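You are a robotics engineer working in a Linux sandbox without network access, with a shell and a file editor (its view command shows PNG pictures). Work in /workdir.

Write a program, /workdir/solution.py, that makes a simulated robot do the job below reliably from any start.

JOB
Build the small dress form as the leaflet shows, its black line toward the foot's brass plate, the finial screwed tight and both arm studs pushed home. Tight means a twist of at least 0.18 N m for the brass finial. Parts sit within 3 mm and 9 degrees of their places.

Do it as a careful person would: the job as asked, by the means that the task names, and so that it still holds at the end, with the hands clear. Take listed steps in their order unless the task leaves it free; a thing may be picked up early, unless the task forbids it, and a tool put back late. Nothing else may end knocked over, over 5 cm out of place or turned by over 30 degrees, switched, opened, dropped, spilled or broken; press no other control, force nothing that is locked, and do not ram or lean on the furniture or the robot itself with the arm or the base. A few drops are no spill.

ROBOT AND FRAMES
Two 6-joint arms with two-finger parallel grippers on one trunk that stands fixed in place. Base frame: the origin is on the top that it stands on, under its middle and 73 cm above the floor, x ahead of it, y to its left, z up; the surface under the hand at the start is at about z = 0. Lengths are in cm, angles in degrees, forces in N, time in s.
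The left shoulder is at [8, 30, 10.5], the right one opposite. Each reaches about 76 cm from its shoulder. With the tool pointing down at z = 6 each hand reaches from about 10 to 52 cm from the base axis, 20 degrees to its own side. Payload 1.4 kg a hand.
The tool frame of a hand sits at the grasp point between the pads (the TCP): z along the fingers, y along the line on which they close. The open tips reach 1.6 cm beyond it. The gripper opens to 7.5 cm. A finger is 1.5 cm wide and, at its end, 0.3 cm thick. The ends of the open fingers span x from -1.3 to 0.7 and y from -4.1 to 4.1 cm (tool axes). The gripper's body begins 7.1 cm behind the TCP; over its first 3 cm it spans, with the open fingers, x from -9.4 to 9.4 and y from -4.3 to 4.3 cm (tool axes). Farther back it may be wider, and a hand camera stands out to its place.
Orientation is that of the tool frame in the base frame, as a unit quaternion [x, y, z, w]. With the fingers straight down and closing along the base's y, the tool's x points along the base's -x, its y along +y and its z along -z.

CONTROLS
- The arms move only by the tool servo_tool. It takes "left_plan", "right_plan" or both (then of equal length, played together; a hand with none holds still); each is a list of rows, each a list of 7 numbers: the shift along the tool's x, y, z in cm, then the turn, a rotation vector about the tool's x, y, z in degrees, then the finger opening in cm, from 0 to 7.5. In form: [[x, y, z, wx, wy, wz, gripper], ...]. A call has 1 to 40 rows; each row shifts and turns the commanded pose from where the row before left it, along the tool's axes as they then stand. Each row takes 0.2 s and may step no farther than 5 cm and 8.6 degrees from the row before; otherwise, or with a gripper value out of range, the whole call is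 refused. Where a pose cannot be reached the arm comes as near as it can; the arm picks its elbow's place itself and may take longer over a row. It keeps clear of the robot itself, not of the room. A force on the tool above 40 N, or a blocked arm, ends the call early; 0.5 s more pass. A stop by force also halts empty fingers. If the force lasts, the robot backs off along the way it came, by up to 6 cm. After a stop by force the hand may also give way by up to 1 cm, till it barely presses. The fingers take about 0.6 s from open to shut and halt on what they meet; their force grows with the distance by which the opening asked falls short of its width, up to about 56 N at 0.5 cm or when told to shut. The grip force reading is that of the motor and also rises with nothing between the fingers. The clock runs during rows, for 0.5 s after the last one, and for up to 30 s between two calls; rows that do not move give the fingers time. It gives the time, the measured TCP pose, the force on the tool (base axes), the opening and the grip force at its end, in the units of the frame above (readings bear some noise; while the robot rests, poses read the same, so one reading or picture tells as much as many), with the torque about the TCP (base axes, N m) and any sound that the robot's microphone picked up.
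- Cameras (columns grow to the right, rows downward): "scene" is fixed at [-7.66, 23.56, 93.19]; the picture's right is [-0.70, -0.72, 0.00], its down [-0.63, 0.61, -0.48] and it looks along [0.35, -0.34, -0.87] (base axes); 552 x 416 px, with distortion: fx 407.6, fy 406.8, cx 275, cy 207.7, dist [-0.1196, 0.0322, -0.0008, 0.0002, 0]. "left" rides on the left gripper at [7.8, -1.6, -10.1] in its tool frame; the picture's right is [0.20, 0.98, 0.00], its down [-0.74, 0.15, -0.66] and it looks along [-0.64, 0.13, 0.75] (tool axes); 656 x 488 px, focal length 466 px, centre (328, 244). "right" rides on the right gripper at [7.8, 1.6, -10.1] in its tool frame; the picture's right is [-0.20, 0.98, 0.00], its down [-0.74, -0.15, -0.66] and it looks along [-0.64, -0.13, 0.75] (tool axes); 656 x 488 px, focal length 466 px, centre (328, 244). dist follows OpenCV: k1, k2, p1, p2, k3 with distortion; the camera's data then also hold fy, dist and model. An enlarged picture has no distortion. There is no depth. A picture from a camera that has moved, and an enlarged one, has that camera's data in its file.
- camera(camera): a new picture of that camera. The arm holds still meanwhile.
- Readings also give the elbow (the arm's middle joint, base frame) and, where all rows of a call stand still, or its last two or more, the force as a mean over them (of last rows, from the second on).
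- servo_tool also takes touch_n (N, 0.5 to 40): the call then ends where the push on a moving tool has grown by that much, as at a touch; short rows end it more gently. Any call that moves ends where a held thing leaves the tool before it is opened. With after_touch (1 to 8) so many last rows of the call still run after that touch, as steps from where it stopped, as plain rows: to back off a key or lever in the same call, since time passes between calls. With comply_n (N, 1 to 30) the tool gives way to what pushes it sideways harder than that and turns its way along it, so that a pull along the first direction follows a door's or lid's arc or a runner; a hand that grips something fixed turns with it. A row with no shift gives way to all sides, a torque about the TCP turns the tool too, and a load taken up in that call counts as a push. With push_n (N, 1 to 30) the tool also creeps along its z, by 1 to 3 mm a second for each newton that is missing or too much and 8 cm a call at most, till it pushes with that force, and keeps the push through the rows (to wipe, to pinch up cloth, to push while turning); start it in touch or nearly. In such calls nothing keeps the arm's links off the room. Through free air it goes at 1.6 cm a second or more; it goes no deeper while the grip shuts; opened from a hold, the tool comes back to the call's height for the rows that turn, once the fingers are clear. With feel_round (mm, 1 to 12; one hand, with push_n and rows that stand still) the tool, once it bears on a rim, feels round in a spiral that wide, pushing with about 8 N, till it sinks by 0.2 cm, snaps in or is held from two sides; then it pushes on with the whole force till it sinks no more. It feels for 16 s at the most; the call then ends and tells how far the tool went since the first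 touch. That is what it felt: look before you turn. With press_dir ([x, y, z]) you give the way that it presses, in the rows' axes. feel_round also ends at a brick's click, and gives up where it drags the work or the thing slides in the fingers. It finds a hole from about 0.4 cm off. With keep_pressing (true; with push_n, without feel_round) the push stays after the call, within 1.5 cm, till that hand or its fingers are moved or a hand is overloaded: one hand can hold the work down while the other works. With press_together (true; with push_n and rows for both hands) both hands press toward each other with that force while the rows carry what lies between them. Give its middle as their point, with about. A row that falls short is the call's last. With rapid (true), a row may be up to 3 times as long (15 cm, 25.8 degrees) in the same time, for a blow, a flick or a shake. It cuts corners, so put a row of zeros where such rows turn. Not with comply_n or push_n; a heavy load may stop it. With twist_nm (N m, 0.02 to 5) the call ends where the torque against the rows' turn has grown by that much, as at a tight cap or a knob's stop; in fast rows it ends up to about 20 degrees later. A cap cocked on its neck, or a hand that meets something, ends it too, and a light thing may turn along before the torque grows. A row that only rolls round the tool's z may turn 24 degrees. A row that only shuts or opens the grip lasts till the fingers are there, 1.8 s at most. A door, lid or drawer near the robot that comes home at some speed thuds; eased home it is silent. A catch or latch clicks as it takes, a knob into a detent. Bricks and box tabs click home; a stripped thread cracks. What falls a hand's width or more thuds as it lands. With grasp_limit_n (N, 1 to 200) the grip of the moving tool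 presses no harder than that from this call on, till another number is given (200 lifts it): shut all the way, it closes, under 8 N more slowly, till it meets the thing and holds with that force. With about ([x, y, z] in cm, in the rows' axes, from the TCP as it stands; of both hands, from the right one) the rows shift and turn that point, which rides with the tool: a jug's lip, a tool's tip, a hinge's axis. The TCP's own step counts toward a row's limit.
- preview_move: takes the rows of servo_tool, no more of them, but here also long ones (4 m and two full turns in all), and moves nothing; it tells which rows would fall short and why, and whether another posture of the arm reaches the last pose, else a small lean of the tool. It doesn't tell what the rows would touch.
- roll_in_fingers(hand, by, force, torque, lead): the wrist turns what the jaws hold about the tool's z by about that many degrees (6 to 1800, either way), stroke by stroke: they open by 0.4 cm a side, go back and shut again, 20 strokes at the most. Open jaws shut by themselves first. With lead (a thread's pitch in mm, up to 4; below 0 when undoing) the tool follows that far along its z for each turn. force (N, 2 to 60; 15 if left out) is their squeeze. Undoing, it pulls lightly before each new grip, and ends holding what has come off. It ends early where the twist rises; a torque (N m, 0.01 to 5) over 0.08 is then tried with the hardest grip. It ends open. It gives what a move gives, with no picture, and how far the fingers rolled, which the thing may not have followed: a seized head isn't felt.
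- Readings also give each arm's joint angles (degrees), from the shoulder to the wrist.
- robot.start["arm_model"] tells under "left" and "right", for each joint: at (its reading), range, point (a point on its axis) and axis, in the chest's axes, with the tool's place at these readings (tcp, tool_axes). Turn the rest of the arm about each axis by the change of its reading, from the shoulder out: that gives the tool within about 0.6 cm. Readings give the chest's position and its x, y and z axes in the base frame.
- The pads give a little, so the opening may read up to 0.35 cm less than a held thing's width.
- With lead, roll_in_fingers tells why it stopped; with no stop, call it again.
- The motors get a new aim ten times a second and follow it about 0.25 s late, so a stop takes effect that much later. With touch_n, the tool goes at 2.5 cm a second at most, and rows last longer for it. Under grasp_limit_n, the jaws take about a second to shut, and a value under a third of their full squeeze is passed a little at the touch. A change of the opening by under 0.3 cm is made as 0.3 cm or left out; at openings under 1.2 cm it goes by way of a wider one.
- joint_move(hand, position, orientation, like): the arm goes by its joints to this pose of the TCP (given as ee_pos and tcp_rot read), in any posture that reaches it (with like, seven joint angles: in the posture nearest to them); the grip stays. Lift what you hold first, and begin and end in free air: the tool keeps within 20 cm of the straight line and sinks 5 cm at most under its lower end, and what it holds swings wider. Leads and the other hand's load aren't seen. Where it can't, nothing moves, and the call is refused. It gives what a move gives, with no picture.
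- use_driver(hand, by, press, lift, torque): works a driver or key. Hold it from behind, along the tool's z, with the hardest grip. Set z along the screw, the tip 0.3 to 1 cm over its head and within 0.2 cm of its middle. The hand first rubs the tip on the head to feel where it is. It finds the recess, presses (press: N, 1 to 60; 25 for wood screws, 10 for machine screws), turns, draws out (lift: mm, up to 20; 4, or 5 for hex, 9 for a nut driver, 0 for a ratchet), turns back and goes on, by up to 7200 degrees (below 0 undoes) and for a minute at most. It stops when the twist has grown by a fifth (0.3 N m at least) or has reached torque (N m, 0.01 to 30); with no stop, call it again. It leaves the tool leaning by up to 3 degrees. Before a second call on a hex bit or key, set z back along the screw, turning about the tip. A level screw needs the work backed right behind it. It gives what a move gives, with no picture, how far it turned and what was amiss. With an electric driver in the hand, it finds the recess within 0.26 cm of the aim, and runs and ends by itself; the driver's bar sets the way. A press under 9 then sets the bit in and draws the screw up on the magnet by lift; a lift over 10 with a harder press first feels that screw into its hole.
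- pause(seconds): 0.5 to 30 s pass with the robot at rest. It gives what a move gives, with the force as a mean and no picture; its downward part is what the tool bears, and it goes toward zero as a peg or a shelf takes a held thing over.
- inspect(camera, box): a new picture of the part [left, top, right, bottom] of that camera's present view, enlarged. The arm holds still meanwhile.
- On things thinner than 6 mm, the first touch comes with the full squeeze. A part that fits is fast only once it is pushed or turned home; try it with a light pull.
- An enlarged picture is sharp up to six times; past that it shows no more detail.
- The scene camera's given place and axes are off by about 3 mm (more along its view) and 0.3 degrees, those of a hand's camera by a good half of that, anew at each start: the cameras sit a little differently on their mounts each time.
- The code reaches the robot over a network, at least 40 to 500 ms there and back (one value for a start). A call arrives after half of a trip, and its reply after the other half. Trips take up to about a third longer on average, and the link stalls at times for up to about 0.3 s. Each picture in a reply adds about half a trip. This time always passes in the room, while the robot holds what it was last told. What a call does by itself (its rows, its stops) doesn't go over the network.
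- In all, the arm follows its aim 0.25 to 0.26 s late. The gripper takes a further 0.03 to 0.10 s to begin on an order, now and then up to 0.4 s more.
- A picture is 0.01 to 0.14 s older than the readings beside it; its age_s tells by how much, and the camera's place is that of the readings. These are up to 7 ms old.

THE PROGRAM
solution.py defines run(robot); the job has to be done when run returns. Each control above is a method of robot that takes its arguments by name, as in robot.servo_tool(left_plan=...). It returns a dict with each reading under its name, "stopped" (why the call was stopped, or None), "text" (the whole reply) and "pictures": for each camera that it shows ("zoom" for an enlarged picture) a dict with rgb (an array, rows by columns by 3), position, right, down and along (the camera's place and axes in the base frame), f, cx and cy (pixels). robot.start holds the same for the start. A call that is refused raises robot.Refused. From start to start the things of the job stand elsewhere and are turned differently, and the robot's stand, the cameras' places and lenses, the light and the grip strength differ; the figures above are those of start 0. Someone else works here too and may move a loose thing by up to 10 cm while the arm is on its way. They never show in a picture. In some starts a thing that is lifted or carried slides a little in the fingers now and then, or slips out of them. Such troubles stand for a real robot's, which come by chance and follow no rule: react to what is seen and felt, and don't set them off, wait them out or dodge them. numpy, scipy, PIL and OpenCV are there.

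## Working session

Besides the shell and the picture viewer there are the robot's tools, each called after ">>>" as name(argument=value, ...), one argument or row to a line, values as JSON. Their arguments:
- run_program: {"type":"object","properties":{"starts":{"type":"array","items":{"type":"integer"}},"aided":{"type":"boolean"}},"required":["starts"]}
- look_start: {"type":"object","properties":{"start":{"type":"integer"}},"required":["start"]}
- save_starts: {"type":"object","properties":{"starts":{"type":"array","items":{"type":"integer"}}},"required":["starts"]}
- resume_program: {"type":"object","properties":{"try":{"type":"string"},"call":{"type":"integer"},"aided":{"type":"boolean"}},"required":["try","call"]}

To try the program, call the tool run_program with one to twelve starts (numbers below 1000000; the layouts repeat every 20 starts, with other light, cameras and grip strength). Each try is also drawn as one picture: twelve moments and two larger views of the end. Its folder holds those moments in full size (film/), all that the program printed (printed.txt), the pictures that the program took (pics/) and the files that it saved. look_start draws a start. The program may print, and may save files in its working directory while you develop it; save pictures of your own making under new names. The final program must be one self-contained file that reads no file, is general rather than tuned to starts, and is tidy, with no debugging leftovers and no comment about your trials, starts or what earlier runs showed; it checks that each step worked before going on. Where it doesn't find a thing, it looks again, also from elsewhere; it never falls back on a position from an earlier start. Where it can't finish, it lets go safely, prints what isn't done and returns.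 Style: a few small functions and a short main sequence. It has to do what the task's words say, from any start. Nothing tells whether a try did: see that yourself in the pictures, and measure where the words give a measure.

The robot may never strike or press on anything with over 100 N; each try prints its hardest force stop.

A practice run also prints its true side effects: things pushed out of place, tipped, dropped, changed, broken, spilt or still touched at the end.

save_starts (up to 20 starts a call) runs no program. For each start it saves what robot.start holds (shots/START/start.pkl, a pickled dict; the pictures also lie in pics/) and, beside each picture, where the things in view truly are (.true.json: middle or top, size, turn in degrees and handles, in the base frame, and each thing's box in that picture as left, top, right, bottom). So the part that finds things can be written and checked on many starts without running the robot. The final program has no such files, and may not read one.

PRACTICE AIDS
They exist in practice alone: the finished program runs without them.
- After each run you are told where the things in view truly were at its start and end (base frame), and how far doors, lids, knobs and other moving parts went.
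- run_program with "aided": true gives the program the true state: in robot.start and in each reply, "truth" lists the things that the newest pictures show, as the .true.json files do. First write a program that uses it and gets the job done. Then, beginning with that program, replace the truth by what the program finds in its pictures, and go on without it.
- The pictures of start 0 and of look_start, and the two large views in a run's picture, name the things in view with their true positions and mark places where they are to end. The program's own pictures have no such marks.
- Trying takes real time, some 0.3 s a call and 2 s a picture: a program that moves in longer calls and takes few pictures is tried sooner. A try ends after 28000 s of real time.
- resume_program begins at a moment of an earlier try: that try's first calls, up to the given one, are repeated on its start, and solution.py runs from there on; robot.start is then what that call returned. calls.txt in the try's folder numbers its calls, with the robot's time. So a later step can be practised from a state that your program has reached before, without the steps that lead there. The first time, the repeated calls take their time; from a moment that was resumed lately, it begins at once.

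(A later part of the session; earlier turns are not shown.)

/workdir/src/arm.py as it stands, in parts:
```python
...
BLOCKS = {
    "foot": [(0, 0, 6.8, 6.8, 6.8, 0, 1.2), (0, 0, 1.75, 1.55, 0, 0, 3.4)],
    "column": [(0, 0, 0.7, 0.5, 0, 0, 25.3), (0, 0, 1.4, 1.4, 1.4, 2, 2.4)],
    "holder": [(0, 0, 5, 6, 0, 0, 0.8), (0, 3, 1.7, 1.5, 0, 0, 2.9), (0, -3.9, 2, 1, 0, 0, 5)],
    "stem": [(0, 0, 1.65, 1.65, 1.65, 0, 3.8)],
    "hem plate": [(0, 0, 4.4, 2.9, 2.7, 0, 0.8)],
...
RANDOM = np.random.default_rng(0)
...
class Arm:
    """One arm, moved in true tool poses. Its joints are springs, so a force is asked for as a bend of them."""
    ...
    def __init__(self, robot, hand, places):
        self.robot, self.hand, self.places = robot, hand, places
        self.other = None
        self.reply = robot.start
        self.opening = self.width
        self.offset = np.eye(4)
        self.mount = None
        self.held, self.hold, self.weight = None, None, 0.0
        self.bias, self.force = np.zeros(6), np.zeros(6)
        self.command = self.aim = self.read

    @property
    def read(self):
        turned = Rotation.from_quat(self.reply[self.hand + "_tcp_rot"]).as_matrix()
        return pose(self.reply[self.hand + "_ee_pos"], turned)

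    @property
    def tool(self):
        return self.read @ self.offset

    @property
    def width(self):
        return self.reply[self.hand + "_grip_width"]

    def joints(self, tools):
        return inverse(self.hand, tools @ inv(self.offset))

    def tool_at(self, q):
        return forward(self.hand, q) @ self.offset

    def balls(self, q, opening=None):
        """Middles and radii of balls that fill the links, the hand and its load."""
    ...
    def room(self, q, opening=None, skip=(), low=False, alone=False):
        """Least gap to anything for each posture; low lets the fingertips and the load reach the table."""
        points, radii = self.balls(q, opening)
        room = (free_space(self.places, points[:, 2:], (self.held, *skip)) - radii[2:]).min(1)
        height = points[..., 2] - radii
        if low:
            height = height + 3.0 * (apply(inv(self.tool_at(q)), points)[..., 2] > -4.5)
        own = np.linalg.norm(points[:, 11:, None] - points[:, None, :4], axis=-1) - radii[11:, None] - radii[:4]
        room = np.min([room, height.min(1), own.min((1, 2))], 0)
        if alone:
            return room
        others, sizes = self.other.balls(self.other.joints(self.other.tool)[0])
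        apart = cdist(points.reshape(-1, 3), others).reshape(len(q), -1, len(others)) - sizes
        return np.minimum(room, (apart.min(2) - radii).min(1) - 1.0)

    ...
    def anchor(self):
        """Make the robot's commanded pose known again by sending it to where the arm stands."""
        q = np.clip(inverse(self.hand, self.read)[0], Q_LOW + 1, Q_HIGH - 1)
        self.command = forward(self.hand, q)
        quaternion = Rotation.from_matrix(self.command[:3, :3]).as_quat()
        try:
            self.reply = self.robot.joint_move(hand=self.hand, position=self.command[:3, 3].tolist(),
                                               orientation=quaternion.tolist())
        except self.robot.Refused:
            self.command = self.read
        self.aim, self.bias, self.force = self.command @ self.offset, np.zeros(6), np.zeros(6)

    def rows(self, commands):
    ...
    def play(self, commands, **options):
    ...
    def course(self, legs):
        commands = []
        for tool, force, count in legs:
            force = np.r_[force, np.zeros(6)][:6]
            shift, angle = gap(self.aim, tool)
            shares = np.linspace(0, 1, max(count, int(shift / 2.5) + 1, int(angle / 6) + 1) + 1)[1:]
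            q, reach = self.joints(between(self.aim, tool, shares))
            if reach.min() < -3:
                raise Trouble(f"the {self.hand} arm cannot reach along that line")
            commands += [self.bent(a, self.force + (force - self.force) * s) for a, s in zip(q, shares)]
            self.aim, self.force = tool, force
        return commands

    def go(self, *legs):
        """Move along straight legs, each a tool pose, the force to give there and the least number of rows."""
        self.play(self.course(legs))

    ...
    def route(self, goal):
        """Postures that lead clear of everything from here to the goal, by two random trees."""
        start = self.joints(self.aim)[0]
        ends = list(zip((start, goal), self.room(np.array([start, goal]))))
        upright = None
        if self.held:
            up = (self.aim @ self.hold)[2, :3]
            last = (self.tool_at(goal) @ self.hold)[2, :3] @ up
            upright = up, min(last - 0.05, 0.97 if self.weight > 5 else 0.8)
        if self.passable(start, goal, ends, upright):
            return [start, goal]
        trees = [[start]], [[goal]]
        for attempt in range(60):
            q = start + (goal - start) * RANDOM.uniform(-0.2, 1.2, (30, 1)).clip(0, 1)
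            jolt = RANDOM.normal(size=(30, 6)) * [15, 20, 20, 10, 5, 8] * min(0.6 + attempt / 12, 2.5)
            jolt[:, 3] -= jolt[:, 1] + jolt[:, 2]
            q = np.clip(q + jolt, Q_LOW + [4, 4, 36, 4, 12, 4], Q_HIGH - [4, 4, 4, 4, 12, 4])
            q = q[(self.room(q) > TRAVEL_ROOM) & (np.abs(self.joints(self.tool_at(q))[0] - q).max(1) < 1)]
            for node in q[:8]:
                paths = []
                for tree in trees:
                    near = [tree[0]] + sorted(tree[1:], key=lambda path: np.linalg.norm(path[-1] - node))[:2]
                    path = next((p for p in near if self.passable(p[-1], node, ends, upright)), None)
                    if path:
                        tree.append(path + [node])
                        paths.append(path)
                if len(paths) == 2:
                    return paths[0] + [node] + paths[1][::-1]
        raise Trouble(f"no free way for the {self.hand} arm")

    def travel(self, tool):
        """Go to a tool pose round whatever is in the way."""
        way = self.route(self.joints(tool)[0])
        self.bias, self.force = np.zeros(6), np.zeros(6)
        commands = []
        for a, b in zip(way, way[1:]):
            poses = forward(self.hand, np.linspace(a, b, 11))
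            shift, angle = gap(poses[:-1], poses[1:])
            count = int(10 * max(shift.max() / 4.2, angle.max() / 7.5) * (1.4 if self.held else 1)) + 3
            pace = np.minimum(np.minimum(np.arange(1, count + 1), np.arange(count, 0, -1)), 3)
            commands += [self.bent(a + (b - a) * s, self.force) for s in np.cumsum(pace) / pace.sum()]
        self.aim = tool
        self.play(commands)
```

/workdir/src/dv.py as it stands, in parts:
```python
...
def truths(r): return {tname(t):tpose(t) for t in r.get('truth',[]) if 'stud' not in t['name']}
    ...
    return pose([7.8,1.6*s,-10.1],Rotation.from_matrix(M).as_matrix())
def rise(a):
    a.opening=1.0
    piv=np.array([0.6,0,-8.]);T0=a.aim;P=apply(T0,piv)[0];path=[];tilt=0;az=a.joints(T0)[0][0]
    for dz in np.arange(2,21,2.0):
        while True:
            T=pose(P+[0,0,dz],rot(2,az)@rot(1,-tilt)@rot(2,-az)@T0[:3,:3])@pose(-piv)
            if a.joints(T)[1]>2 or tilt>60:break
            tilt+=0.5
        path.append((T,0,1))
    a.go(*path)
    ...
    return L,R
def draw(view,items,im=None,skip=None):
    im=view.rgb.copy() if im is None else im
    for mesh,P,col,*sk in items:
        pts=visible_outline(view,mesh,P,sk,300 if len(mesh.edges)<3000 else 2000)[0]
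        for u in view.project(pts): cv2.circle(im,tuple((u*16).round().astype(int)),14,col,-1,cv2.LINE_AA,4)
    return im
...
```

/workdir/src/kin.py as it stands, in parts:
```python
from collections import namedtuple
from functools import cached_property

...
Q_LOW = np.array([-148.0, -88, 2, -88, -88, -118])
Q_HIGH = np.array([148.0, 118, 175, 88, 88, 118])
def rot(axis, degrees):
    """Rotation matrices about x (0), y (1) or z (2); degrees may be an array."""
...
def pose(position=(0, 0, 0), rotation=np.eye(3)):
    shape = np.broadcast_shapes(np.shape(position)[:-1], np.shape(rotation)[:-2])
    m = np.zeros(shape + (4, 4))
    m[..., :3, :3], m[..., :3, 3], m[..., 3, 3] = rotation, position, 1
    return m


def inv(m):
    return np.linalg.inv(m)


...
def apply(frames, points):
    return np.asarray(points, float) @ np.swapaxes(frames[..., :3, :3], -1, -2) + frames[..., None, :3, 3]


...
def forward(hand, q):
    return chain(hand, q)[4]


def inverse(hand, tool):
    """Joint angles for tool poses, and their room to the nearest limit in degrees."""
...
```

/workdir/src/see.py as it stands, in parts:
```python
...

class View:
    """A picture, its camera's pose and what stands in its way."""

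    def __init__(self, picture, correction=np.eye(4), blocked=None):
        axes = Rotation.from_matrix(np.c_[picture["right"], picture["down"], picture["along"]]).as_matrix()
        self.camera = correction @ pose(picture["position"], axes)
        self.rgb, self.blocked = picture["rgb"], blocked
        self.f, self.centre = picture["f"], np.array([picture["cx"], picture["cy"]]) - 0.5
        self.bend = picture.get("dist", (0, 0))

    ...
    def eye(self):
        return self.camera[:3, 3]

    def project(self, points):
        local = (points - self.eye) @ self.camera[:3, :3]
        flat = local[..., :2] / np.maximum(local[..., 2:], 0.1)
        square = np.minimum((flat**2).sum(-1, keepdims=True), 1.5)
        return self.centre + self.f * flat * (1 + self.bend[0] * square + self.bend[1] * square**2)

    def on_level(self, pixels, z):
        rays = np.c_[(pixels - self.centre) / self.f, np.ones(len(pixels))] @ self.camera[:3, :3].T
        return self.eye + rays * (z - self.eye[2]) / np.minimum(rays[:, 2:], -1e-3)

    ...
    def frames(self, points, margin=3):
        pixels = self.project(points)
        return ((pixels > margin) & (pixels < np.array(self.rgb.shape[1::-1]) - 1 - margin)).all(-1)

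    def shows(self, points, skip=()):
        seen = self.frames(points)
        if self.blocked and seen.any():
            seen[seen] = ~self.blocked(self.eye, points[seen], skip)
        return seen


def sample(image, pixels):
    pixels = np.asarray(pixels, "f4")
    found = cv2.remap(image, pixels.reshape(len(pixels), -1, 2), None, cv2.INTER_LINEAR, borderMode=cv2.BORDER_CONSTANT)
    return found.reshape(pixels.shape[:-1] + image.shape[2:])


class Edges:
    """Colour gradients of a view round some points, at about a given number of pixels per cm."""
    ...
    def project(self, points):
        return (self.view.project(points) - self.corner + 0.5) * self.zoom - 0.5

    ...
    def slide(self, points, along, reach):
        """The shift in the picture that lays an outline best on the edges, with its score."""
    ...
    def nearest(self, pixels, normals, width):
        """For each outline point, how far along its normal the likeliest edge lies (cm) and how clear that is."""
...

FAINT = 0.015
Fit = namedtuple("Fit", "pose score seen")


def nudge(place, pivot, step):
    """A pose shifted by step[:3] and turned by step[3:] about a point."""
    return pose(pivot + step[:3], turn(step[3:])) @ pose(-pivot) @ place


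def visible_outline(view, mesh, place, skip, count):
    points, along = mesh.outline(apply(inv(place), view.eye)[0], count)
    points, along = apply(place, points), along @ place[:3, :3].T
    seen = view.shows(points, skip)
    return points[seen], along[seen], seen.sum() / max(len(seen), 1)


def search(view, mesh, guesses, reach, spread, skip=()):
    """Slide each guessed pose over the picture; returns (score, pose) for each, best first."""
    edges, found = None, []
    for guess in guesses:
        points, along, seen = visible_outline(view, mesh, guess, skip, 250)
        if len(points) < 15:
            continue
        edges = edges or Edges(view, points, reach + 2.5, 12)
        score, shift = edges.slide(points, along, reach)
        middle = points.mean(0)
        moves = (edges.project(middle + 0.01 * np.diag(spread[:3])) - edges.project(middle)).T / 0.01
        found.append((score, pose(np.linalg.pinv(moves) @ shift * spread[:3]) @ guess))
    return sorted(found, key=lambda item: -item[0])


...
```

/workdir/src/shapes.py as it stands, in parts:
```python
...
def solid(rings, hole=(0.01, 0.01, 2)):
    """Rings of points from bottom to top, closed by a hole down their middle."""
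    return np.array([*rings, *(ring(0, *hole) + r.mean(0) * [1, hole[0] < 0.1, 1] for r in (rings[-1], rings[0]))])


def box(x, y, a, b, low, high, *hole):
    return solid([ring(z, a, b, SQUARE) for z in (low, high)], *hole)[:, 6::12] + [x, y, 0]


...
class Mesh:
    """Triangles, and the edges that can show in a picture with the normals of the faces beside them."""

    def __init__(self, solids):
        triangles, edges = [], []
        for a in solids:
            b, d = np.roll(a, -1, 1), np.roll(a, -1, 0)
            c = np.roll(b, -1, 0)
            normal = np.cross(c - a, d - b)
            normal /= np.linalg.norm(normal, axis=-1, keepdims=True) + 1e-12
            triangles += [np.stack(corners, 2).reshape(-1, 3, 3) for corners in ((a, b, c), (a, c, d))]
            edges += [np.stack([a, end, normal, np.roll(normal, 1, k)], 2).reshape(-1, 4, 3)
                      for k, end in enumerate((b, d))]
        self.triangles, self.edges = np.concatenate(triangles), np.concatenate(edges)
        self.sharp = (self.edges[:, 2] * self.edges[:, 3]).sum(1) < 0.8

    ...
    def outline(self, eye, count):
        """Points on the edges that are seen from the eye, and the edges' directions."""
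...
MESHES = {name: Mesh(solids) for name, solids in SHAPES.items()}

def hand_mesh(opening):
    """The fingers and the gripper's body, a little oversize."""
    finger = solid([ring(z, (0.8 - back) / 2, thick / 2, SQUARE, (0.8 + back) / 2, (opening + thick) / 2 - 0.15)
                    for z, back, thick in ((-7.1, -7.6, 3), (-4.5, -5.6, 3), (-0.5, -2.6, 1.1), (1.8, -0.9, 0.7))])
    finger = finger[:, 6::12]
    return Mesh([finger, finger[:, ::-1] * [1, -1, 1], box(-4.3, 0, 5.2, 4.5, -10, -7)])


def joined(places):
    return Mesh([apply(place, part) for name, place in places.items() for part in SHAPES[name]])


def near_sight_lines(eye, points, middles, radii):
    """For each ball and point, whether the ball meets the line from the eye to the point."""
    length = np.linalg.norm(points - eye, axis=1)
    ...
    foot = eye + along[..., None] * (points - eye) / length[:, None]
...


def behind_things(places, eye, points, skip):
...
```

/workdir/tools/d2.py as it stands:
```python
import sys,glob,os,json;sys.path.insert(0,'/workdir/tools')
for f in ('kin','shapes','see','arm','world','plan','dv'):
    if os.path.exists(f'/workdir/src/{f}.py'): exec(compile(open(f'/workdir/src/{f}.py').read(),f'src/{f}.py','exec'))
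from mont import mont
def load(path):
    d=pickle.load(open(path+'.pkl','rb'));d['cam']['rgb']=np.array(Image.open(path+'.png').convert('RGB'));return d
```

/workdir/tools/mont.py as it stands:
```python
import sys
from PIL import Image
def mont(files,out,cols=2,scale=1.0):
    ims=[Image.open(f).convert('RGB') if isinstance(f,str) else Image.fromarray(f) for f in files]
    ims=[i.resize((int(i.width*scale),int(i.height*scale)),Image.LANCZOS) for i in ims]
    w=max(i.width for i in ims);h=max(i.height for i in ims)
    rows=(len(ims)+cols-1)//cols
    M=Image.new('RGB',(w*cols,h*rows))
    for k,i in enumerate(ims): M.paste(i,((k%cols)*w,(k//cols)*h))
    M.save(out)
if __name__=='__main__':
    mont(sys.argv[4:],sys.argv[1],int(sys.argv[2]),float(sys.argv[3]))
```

View /workdir/v/a.png

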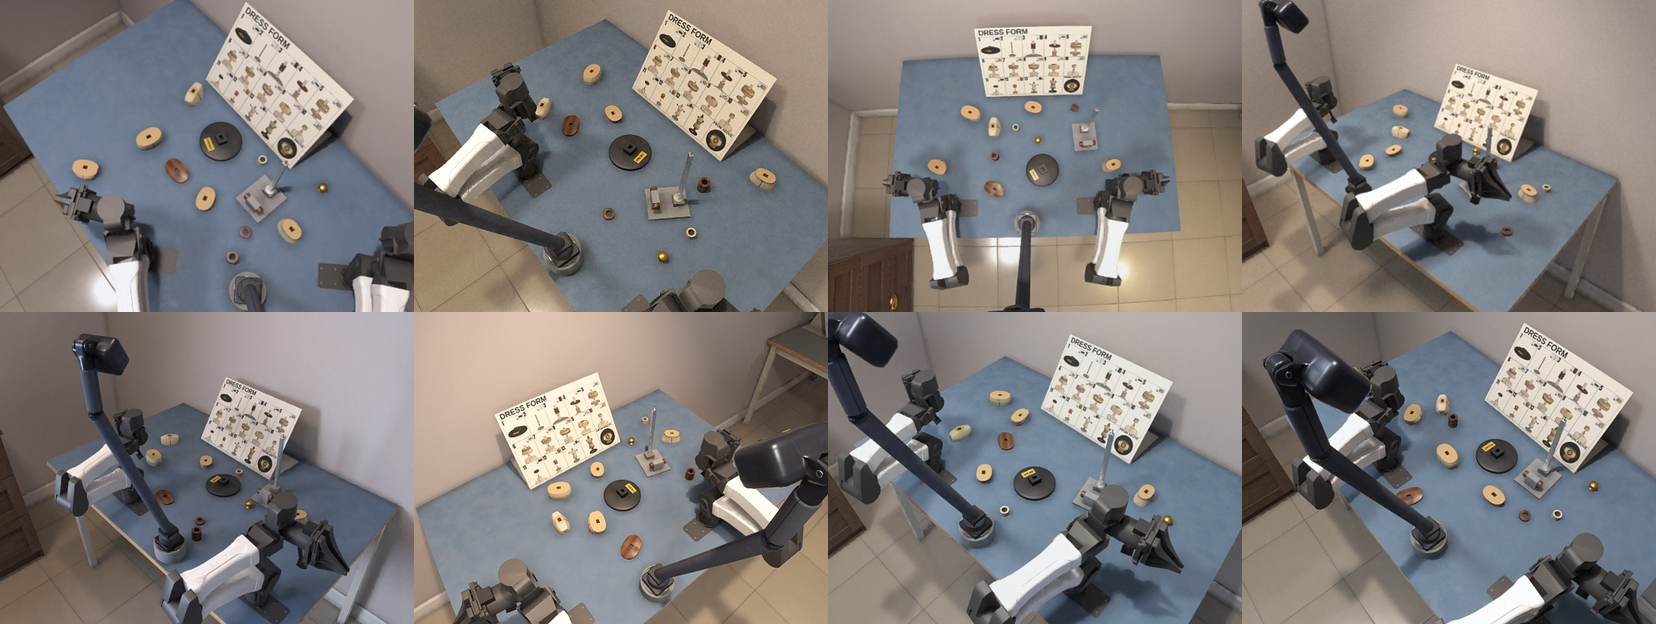

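```bash
cd /workdir && python3 - <<'E'
import re
s=open('src/shapes.py').read()
i,j=s.index('def hand_mesh'),s.index('def joined')
s=s[:i]+'''def finger_solids(opening):
    levels = ((-7.1, 0.67, -7.3, 2.65), (-4.78, 0.73, -5.17, 2.11), (-1.35, 0.74, -2.72, 0.67),
              (0.27, 0.67, -1.59, 0.43), (1.49, 0.63, -0.45, 0.25))
    rings = [np.repeat([(front, thick, z), (back, min(thick, 0.3), z), (back, 0, z), (front, 0, z)], 12, 0)
             for z, front, back, thick in levels]
    finger = solid(rings)[:, 6::12] + [0, opening / 2, 0]
    return [finger, finger[:, ::-1] * [1, -1, 1]]


'''+s[j:]
open('src/shapes.py','w').write(s)

s=open('src/see.py').read()
s=s[:s.index('def search(')]+'''def search(view, mesh, guesses, reach, spread, skip=(), pivot=None, detail=12):
    """Slide each guessed pose over the picture; returns (score, pose) for each, best first."""
    outlines = [(guess, *visible_outline(view, mesh, guess, skip, 0.6)[:2]) for guess in guesses]
    outlines = [outline for outline in outlines if len(outline[1]) >= 15]
    if not outlines:
        return []
    edges, found = Edges(view, np.vstack([outline[1] for outline in outlines]), reach + 0.5, detail), []
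    for guess, points, along in outlines:
        score, shift = edges.slide(points, along, reach)
        middle = points.mean(0)
        about = middle if pivot is None else pivot
        moved = [apply(nudge(np.eye(4), about, step), middle)[0] for step in 0.01 * np.diag(spread)]
        moves = (edges.project(np.array(moved)) - edges.project(middle)).T / 0.01
        found.append((score, nudge(guess, about, np.linalg.pinv(moves) @ shift * spread)))
    return sorted(found, key=lambda item: -item[0])


def refine(views, mesh, guess, spread, skip=()):
    """Pull a pose onto the pictures' edges; spread is how far off it may be (cm and degrees, base axes)."""
    spread, state, pivot, place = np.array(spread, float), np.zeros(6), None, guess
    for detail, widths in ((12, (0.25, 0.2, 0.15, 0.1)), (30, (0.1, 0.07, 0.05)), (45, (0.04, 0.04, 0.04))):
        sights = []
        for view in views:
            points, along, seen = visible_outline(view, mesh, place, skip)
            if len(points) >= 15:
                edges = Edges(view, points, 1, detail)
                sights.append((edges, apply(inv(place), points), edges.normals(points, along), seen))
                pivot = points.mean(0) if pivot is None else pivot
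        if not sights:
            return Fit(guess, 0.0, 0.0)
        for width in widths:
            places = np.array([nudge(guess, pivot, s * spread) for s in state + 0.01 * np.eye(7, 6, -1)])
            stiffness, pull, scores = np.eye(6), -state, []
            for edges, local, normals, _ in sights:
                pixels = edges.project(apply(places, local))
                moves = ((pixels[1:] - pixels[0]) * normals).sum(-1).T / 0.01 / edges.scale
                offset, clear = edges.nearest(pixels[0], normals, max(width, 0.7 / edges.scale))
                weighed = moves.T * clear**2 * 60 / len(clear) / width**2
                stiffness, pull = stiffness + weighed @ moves, pull + weighed @ offset
                scores.append(clear)
            state = state + np.linalg.solve(stiffness, pull)
        place = nudge(guess, pivot, state * spread)
    return Fit(place, np.concatenate(scores).mean(), max(sight[3] for sight in sights))


def fit(views, mesh, guesses, reach, spread, skip=(), **how):
    starts = search(views[0], mesh, guesses, reach, spread, skip, **how)
    fits = [refine(views, mesh, start, spread, skip) for score, start in starts[:3] if score > 0.75 * starts[0][0]]
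    return max(fits, key=lambda found: found.score, default=Fit(guesses[0], 0.0, 0.0))
'''
s=s.replace('''def visible_outline(view, mesh, place, skip, count):
    points, along = mesh.outline(apply(inv(place), view.eye)[0], count)''','''def visible_outline(view, mesh, place, skip, density=1.0):
    points, along = mesh.outline(apply(inv(place), view.eye)[0], int(density * mesh.count))''')
s=s.replace('''    def __init__(self, picture, correction=np.eye(4), blocked=None):''','''    def __init__(self, picture, blocked=None):''').replace('self.camera = correction @ pose','self.camera = pose')
s=s.replace('''FAINT = 0.015
Fit = namedtuple("Fit", "pose score seen")


''','').replace('''class View:''','''FAINT = 0.015
Fit = namedtuple("Fit", "pose score seen")


class View:''')
open('src/see.py','w').write(s)
s=open('src/shapes.py').read()
s=s.replace('''    def __init__(self, solids):
        triangles''','''    def __init__(self, solids):
        self.count = min(200 + 200 * len(solids), 1500)
        triangles''')
open('src/shapes.py','w').write(s)

a=open('src/arm.py').read()
a=a.replace('''[(0, 0, 6.8, 6.8, 6.8, 0, 1.2), (0, 0, 1.75, 1.55, 0, 0, 3.4)]''','''[(0, 0, 6.8, 6.8, 6.8, 0, 1.4), (0, 0, 1.7, 1.5, 0, 0, 3.4)]''')
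a=a.replace('''[(0, 0, 5, 6, 0, 0, 0.8), (0, 3, 1.7, 1.5, 0, 0, 2.9), (0, -3.9, 2, 1, 0, 0, 5)]''','''[(0, 0, 5, 6, 0, 0, 0.6), (0, 3, 1.7, 1.5, 0, 0, 2.9), (0, -3.8, 2, 1, 0, 0, 5)]''')
a=a.replace('''        self.offset = np.eye(4)
        self.mount = None
''','''        self.errors = np.zeros(9)
        self.given_mount = self.mount = None
''')
a=a.replace('''        self.command = self.aim = self.read
''','''        self.command = self.read
        self.posture = self.q
''')
a=a.replace('''    @property
    def tool(self):
        return self.read @ self.offset
''','''    @property
    def q(self):
        return inverse(self.hand, self.read)[0]

    @property
    def tool(self):
        return self.tool_at(self.q)

    @property
    def aim(self):
        return self.tool_at(self.posture)
''')
a=a.replace('''        return inverse(self.hand, tools @ inv(self.offset))
''','''        q, reach = inverse(self.hand, pose(-self.errors[6:]) @ tools)
        q = q - self.errors[:6]
        return q, np.minimum(reach, np.minimum(q - Q_LOW, Q_HIGH - q).min(-1))
''')
a=a.replace('''    def tool_at(self, q):
        return forward(self.hand, q) @ self.offset
''','''    def tool_at(self, q, errors=None):
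        """The true tool pose for joint readings; errors are the joints' zero errors and a shift of the base."""
        errors = self.errors if errors is None else errors
        return pose(errors[6:]) @ forward(self.hand, q + errors[:6])

    def hides(self, eye, points, q=None):
        middles, radii = self.balls(self.q if q is None else q)
        return near_sight_lines(eye, points, middles, radii + 0.7).any(0)

    def look(self):
        """A view through the hand's camera, with the tool pose that it was taken at."""
        view = View(self.robot.camera(camera=self.hand)["pictures"][self.hand])
        if self.mount is None:
            self.given_mount = self.mount = inv(self.read) @ view.camera
        view.q = inverse(self.hand, view.camera @ inv(self.given_mount))[0]
        view.camera = self.tool_at(view.q) @ self.mount
        hand = Mesh([*finger_solids(self.width - 0.15), box(-4.3, 0, 5.2, 4.5, -10, -7)])
        load = {self.held: self.hold} if self.held else {}

        def blocked(eye, points, skip):
            near = apply(self.mount @ inv(view.camera), points)
            return (hand.hides(self.mount[:3, 3], near) | behind_things(load, self.mount[:3, 3], near, skip)
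                    | behind_things(self.places, eye, points, (*skip, *load)) | self.other.hides(eye, points))

        view.blocked = blocked
        dev_view(self, view)  #dev
        return view
''')
a=a.replace('''        q = np.clip(inverse(self.hand, self.read)[0], Q_LOW + 1, Q_HIGH - 1)
        self.command = forward(self.hand, q)
''','''        self.posture = np.clip(self.q, Q_LOW + 1, Q_HIGH - 1)
        self.command = forward(self.hand, self.posture)
''')
a=a.replace('''        self.aim, self.bias, self.force = self.command @ self.offset, np.zeros(6), np.zeros(6)''','''        self.bias, self.force = np.zeros(6), np.zeros(6)''')
a=a.replace('self.other.balls(self.other.joints(self.other.tool)[0])','self.other.balls(self.other.q)')
a=a.replace('self.aim, self.force = tool, force','self.posture, self.force = q[-1], force').replace('start = self.joints(self.aim)[0]','start = self.posture')
a=a.replace('''        self.aim = tool
        self.play(commands)''','''        self.posture = way[-1]
        self.play(commands + commands[-1:])''')
open('src/arm.py','w').write(a)
E
cat > src/world.py <<'E'


# ---------------------------------------------------------------- the work cell

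MAST = np.array([(-0.3 * max(z - 8, 0), 0, z, 5.5 if z < 9 else 3) for z in range(2, 66, 3)])
TABLE_CELLS = np.array([(x, y, 1.0) for x in range(0, 73, 6) for y in range(-72, 73, 6)
                        if 7 < np.hypot(x - 6, abs(y) - 30) < 66 and np.hypot(x, y) > 6])


class Cell:
    """The robot's arms, its scene camera and where the things are believed to be."""

    def __init__(self, robot):
        self.robot, self.places = robot, {}
        self.left, self.right = self.arms = [Arm(robot, hand, self.places) for hand in ("left", "right")]
        self.left.other, self.right.other = self.right, self.left
        self.scene = View(robot.camera(camera="scene")["pictures"]["scene"], self.blocked)

    def blocked(self, eye, points, skip):
        hidden = near_sight_lines(eye, points, MAST[:, :3], MAST[:, 3]).any(0)
        return hidden | self.left.hides(eye, points) | self.right.hides(eye, points) | behind_things(
            self.places, eye, points, skip)

    def overview(self, points, zoom=5):
        """One large scene picture, put together from enlarged tiles round the points."""
        size = np.array(self.scene.rgb.shape[1::-1])
        view = copy(self.scene)
        view.f, view.centre, view.bend = zoom * view.f, 0.56 * zoom * size, (0, 0)
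        view.rgb = np.zeros((*(2 * view.centre[::-1]).astype(int), 3), np.uint8)
        around = (points[:, None] + [(x, y, z) for x in (-6, 6) for y in (-6, 6) for z in (-1, 3)]).reshape(-1, 3)
        tiles = np.unique(self.scene.project(around[self.scene.frames(around)]) // (size / zoom), axis=0)
        for tile in tiles:
            corners = np.clip([tile * size / zoom - 9, (tile + 1) * size / zoom + 9], 0, size).astype(int)
            part = View(self.robot.inspect(camera="scene", box=corners.ravel().tolist())["pictures"]["zoom"])
            ratio = view.f / part.f
            warp = np.c_[ratio * np.eye(2), view.centre - ratio * part.centre]
            cv2.warpAffine(part.rgb, warp, view.rgb.shape[1::-1], view.rgb, borderMode=cv2.BORDER_TRANSPARENT)
        return view


def rise(arm):
    """Straight up from the start pose with narrow fingers, as tall things may stand close by."""
    arm.opening, start, azimuth = 1.0, arm.aim, arm.posture[0]
    pivot, tilts, legs = apply(start, [0.6, 0, -8])[0], np.arange(0, 60, 0.5), []
    for height in range(2, 21, 2):
        swings = rot(2, azimuth) @ rot(1, -tilts) @ rot(2, -azimuth)
        tools = pose(pivot + [0, 0, height], swings) @ pose(-pivot) @ start
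        legs.append((tools[np.argmax(arm.joints(tools)[1] > 2)], 0, 1))
    arm.go(*legs)


def stand_aside(arm, eye, points):
    """Take a high posture that hides few of the points from the eye."""
    outward = 1 if arm.hand == "left" else -1
    postures = np.array([(outward * yaw, *bends, 0, 0) for yaw in range(0, 136, 15)
                         for bends in ((-50, 120, 10), (-25, 95, 40), (-15, 50, 40))], float)
    postures = postures[arm.room(postures) > 4]
    hidden = [arm.hides(eye, points, q).sum() + np.abs(q - arm.posture).max() / 100 for q in postures]
    arm.travel(arm.tool_at(postures[np.argmin(hidden)]))
E
sed -i 's/^from functools/from copy import copy\nfrom functools/' src/kin.py
python3 - <<'E'
s=open('/workdir/src/dv.py').read()
i,j=s.index('def rise(a)'),s.index('def draw(')
s=s[:i]+s[j:]
s=s.replace("visible_outline(view,mesh,P,sk,300 if len(mesh.edges)<3000 else 2000)","visible_outline(view,mesh,P,sk)")
s+='''def dev_view(a,v): pass
def save_view(name,v,**extra):
    Image.fromarray(v.rgb).save(name+'.png',compress_level=1);pickle.dump(dict({k:x for k,x in v.__dict__.items() if k not in('rgb','blocked')},**extra),open(name+'.pkl','wb'))
def load_view(name):
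    v=View.__new__(View);v.__dict__.update(pickle.load(open(name+'.pkl','rb')));v.rgb=np.array(Image.open(name+'.png').convert('RGB'));v.blocked=None;return v
'''
open('/workdir/src/dv.py','w').write(s)
E
cat > src/x11.py <<'E'
def run(robot):
    c=Cell(robot);BLOCKS['unknown']=[(50,0,32,90,0,0,27)];c.places['unknown']=np.eye(4);MESHES['unknown']=Mesh([box(0,0,.1,.1,0,.1)])
    for a in c.arms: a.anchor();rise(a)
    unseen=TABLE_CELLS[c.scene.frames(TABLE_CELLS)];T=truths(robot.start)
    for k in range(2):
        for a in c.arms:
            try: stand_aside(a,c.scene.eye,unseen)
            except Trouble as e: print(e)
        s=c.scene.shows(unseen);T.update(truths(robot.camera(camera='scene')))
        if s.any(): save_view(f'm{k}',c.overview(unseen[s]),truth=T,replies=c.left.reply)
        print(len(unseen),s.sum(),c.left.posture[:2],c.right.posture[:2]);unseen=unseen[~s]
        if not len(unseen): break
E
cat > tools/b.sh <<'E'
#!/bin/bash
cd /workdir; f=""; for m in kin shapes see arm world find plan job; do [ -f src/$m.py ] && f="$f src/$m.py"; done
cat $f src/dv.py src/$1.py > solution.py && python3 -c "import ast;ast.parse(open('solution.py').read())"
E
chmod +x tools/b.sh; sed -i "s/'world','plan','dv'/'world','find','plan','job','dv'/" tools/d2.py; tools/b.sh x11
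```

```text
(no output)
```

>>> run_program(
  starts=[35],
  aided=true,
)

```text
start 35: the program ran to its end; ended at 35 s after 43 calls; force stops 0; side effects: none; picture: runs/017_start35/film.png
truly, at the start (base frame, cm): black foot middle [21.0, -6.6, 1.7], turned -151.0 degrees; column middle [37.9, -24.6, 13.5], turned -86.0 degrees; turned stem middle [26.9, 12.9, 1.9], turned -149.0 degrees; hem plate middle [13.6, 13.2, 0.4], turned -117.0 degrees; hip section middle [45.9, 23.2, 1.8], turned -112.0 degrees; waist section middle [22.4, -35.4, 1.6], turned -77.0 degrees; rib section middle [48.0, -3.3, 1.0], turned 73.0 degrees; bust section middle [23.1, 36.6, 1.3], turned 62.0 degrees; shoulder section middle [39.5, 13.4, 1.7], turned -4.0 degrees; neck section middle [39.2, 4.2, 0.9], turned -74.0 degrees; neck plate middle [47.9, -21.2, 0.4], turned -15.0 degrees; arm stud middle [30.9, -23.2, 4.0], turned 94.0 degrees; brass finial middle [33.7, -5.0, 1.4], turned -60.0 degrees; parts holder middle [34.9, -24.8, 2.5], turned -86.0 degrees; dress form leaflet middle [63.5, -3.8, 13.3], turned -90.0 degrees
truly, at the end (base frame, cm): black foot middle [21.0, -6.6, 1.7], turned -151.0 degrees; column middle [37.9, -24.6, 13.5], turned -86.0 degrees; hip section middle [45.9, 23.2, 1.8], turned -112.0 degrees; waist section middle [22.4, -35.4, 1.6], turned -77.0 degrees; rib section middle [48.0, -3.3, 1.0], turned 73.0 degrees; bust section middle [23.1, 36.6, 1.3], turned 62.0 degrees; shoulder section middle [39.5, 13.4, 1.7], turned -4.0 degrees; neck plate middle [47.9, -21.2, 0.4], turned -15.0 degrees; arm stud middle [30.9, -23.2, 4.0], turned 94.0 degrees; brass finial middle [33.7, -5.0, 1.4], turned -60.0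 degrees
245 188 [120. -25.] [-60. -15.]
57 26 [ 15. -15.] [-120.  -25.]
```

```bash
cd /workdir && python3 tools/mont.py v/a.png 2 0.3 runs/017_start35/m0.png runs/017_start35/m1.png
```

```text
(no output)
```

View /workdir/v/a.png

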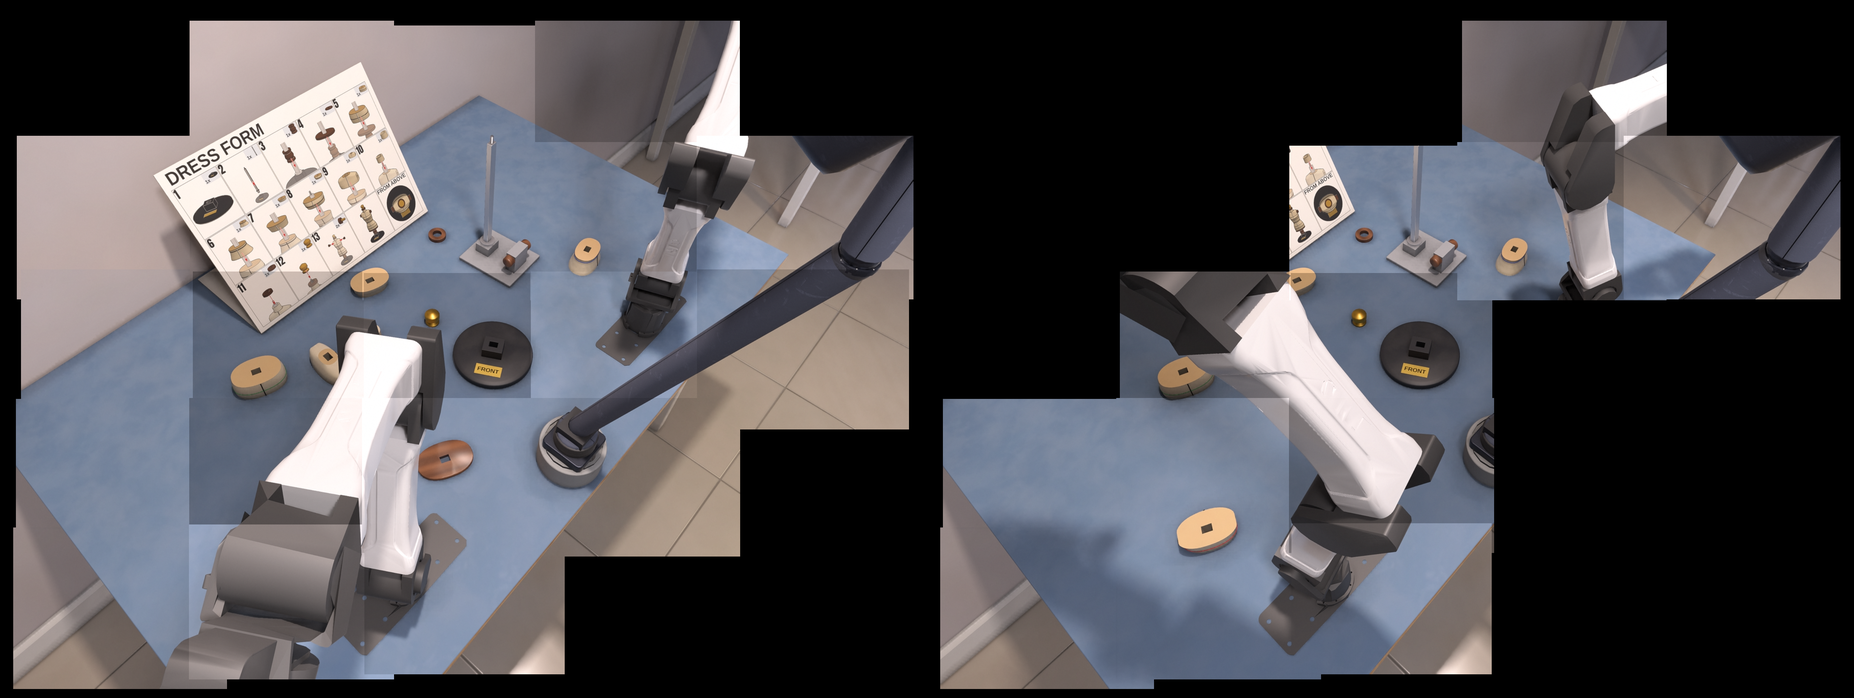

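```bash
cd /workdir && python3 - <<'E'
s=open('src/world.py').read()
i,j=s.index('    def overview'),s.index('def rise')
s=s[:i]+'''    def overview(self, points, zoom=5):
        """One large scene picture, put together from enlarged tiles round the points at one exposure."""
        wide = View(self.robot.camera(camera="scene")["pictures"]["scene"], self.blocked)
        size, view = np.array(wide.rgb.shape[1::-1]), copy(wide)
        view.f, view.centre, view.bend = zoom * view.f, 0.56 * zoom * size, (0, 0)
        view.rgb = np.zeros((*(2 * view.centre[::-1]).astype(int), 3), np.uint8)
        around = (points[:, None] + [(x, y, z) for x in (-6, 6) for y in (-6, 6) for z in (-1, 3)]).reshape(-1, 3)
        for tile in np.unique(wide.project(around[wide.frames(around)]) // (size / zoom), axis=0):
            corners = np.clip([tile * size / zoom - 9, (tile + 1) * size / zoom + 9], 0, size).astype(int)
            part = View(self.robot.inspect(camera="scene", box=corners.ravel().tolist())["pictures"]["zoom"])
            pixels = RANDOM.uniform(0.1, 0.9, (2000, 2)) * size
            before = sample(wide.rgb, wide.project(part.on_level(pixels, 0)))
            gain = np.median((before + 1.0) / (sample(part.rgb, pixels) + 1.0), 0)
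            ratio = view.f / part.f
            cv2.warpAffine((part.rgb * gain).clip(0, 255).astype(np.uint8),
                           np.c_[ratio * np.eye(2), view.centre - ratio * part.centre],
                           view.rgb.shape[1::-1], view.rgb, borderMode=cv2.BORDER_TRANSPARENT)
        return view


'''+s[j:]
s=s.replace('''((-50, 120, 10), (-25, 95, 40), (-15, 50, 40))''','''((-72, 150, 5), (-45, 120, 10), (-20, 110, 60), (20, 70, 70))''').replace('arm.room(postures) > 4','arm.room(postures) > 3')
s=s.replace('''for x in range(0, 73, 6) for y in range(-72, 73, 6)
                        if 7 < np.hypot(x - 6, abs(y) - 30) < 66 and np.hypot(x, y) > 6])''','''for x in range(2, 69, 6) for y in range(-66, 67, 6)
                        if 7 < np.hypot(x - 6, abs(y) - 30) < 64 and np.hypot(x, y) > 6])''')
open('src/world.py','w').write(s)
E
cat > src/x11.py <<'E'
def run(robot):
    c=Cell(robot);BLOCKS['unknown']=[(52,0,32,90,0,0,27),(0,0,99,99,0,0,5)];c.places['unknown']=np.eye(4);MESHES['unknown']=Mesh([box(0,0,.1,.1,0,.1)])
    unseen=TABLE_CELLS[c.scene.frames(TABLE_CELLS)];T=truths(robot.start)
    for k in range(3):
        for a in c.arms:
            if k==1: a.anchor();rise(a)
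            try: k and stand_aside(a,c.scene.eye,unseen)
            except Trouble as e: print(e)
        s=c.scene.shows(unseen);T.update(truths(robot.camera(camera='scene')))
        if s.any(): save_view(f'm{k}',c.overview(unseen[s]),truth=T,reply={k:v for k,v in c.left.reply.items() if k!='pictures'},cells=unseen[s])
        print(len(unseen),s.sum(),end='; ');unseen=unseen[~s]
    robot.inspect(camera='scene',box=[0,0,40,30])
E
tools/b.sh x11
```

```text
(no output)
```

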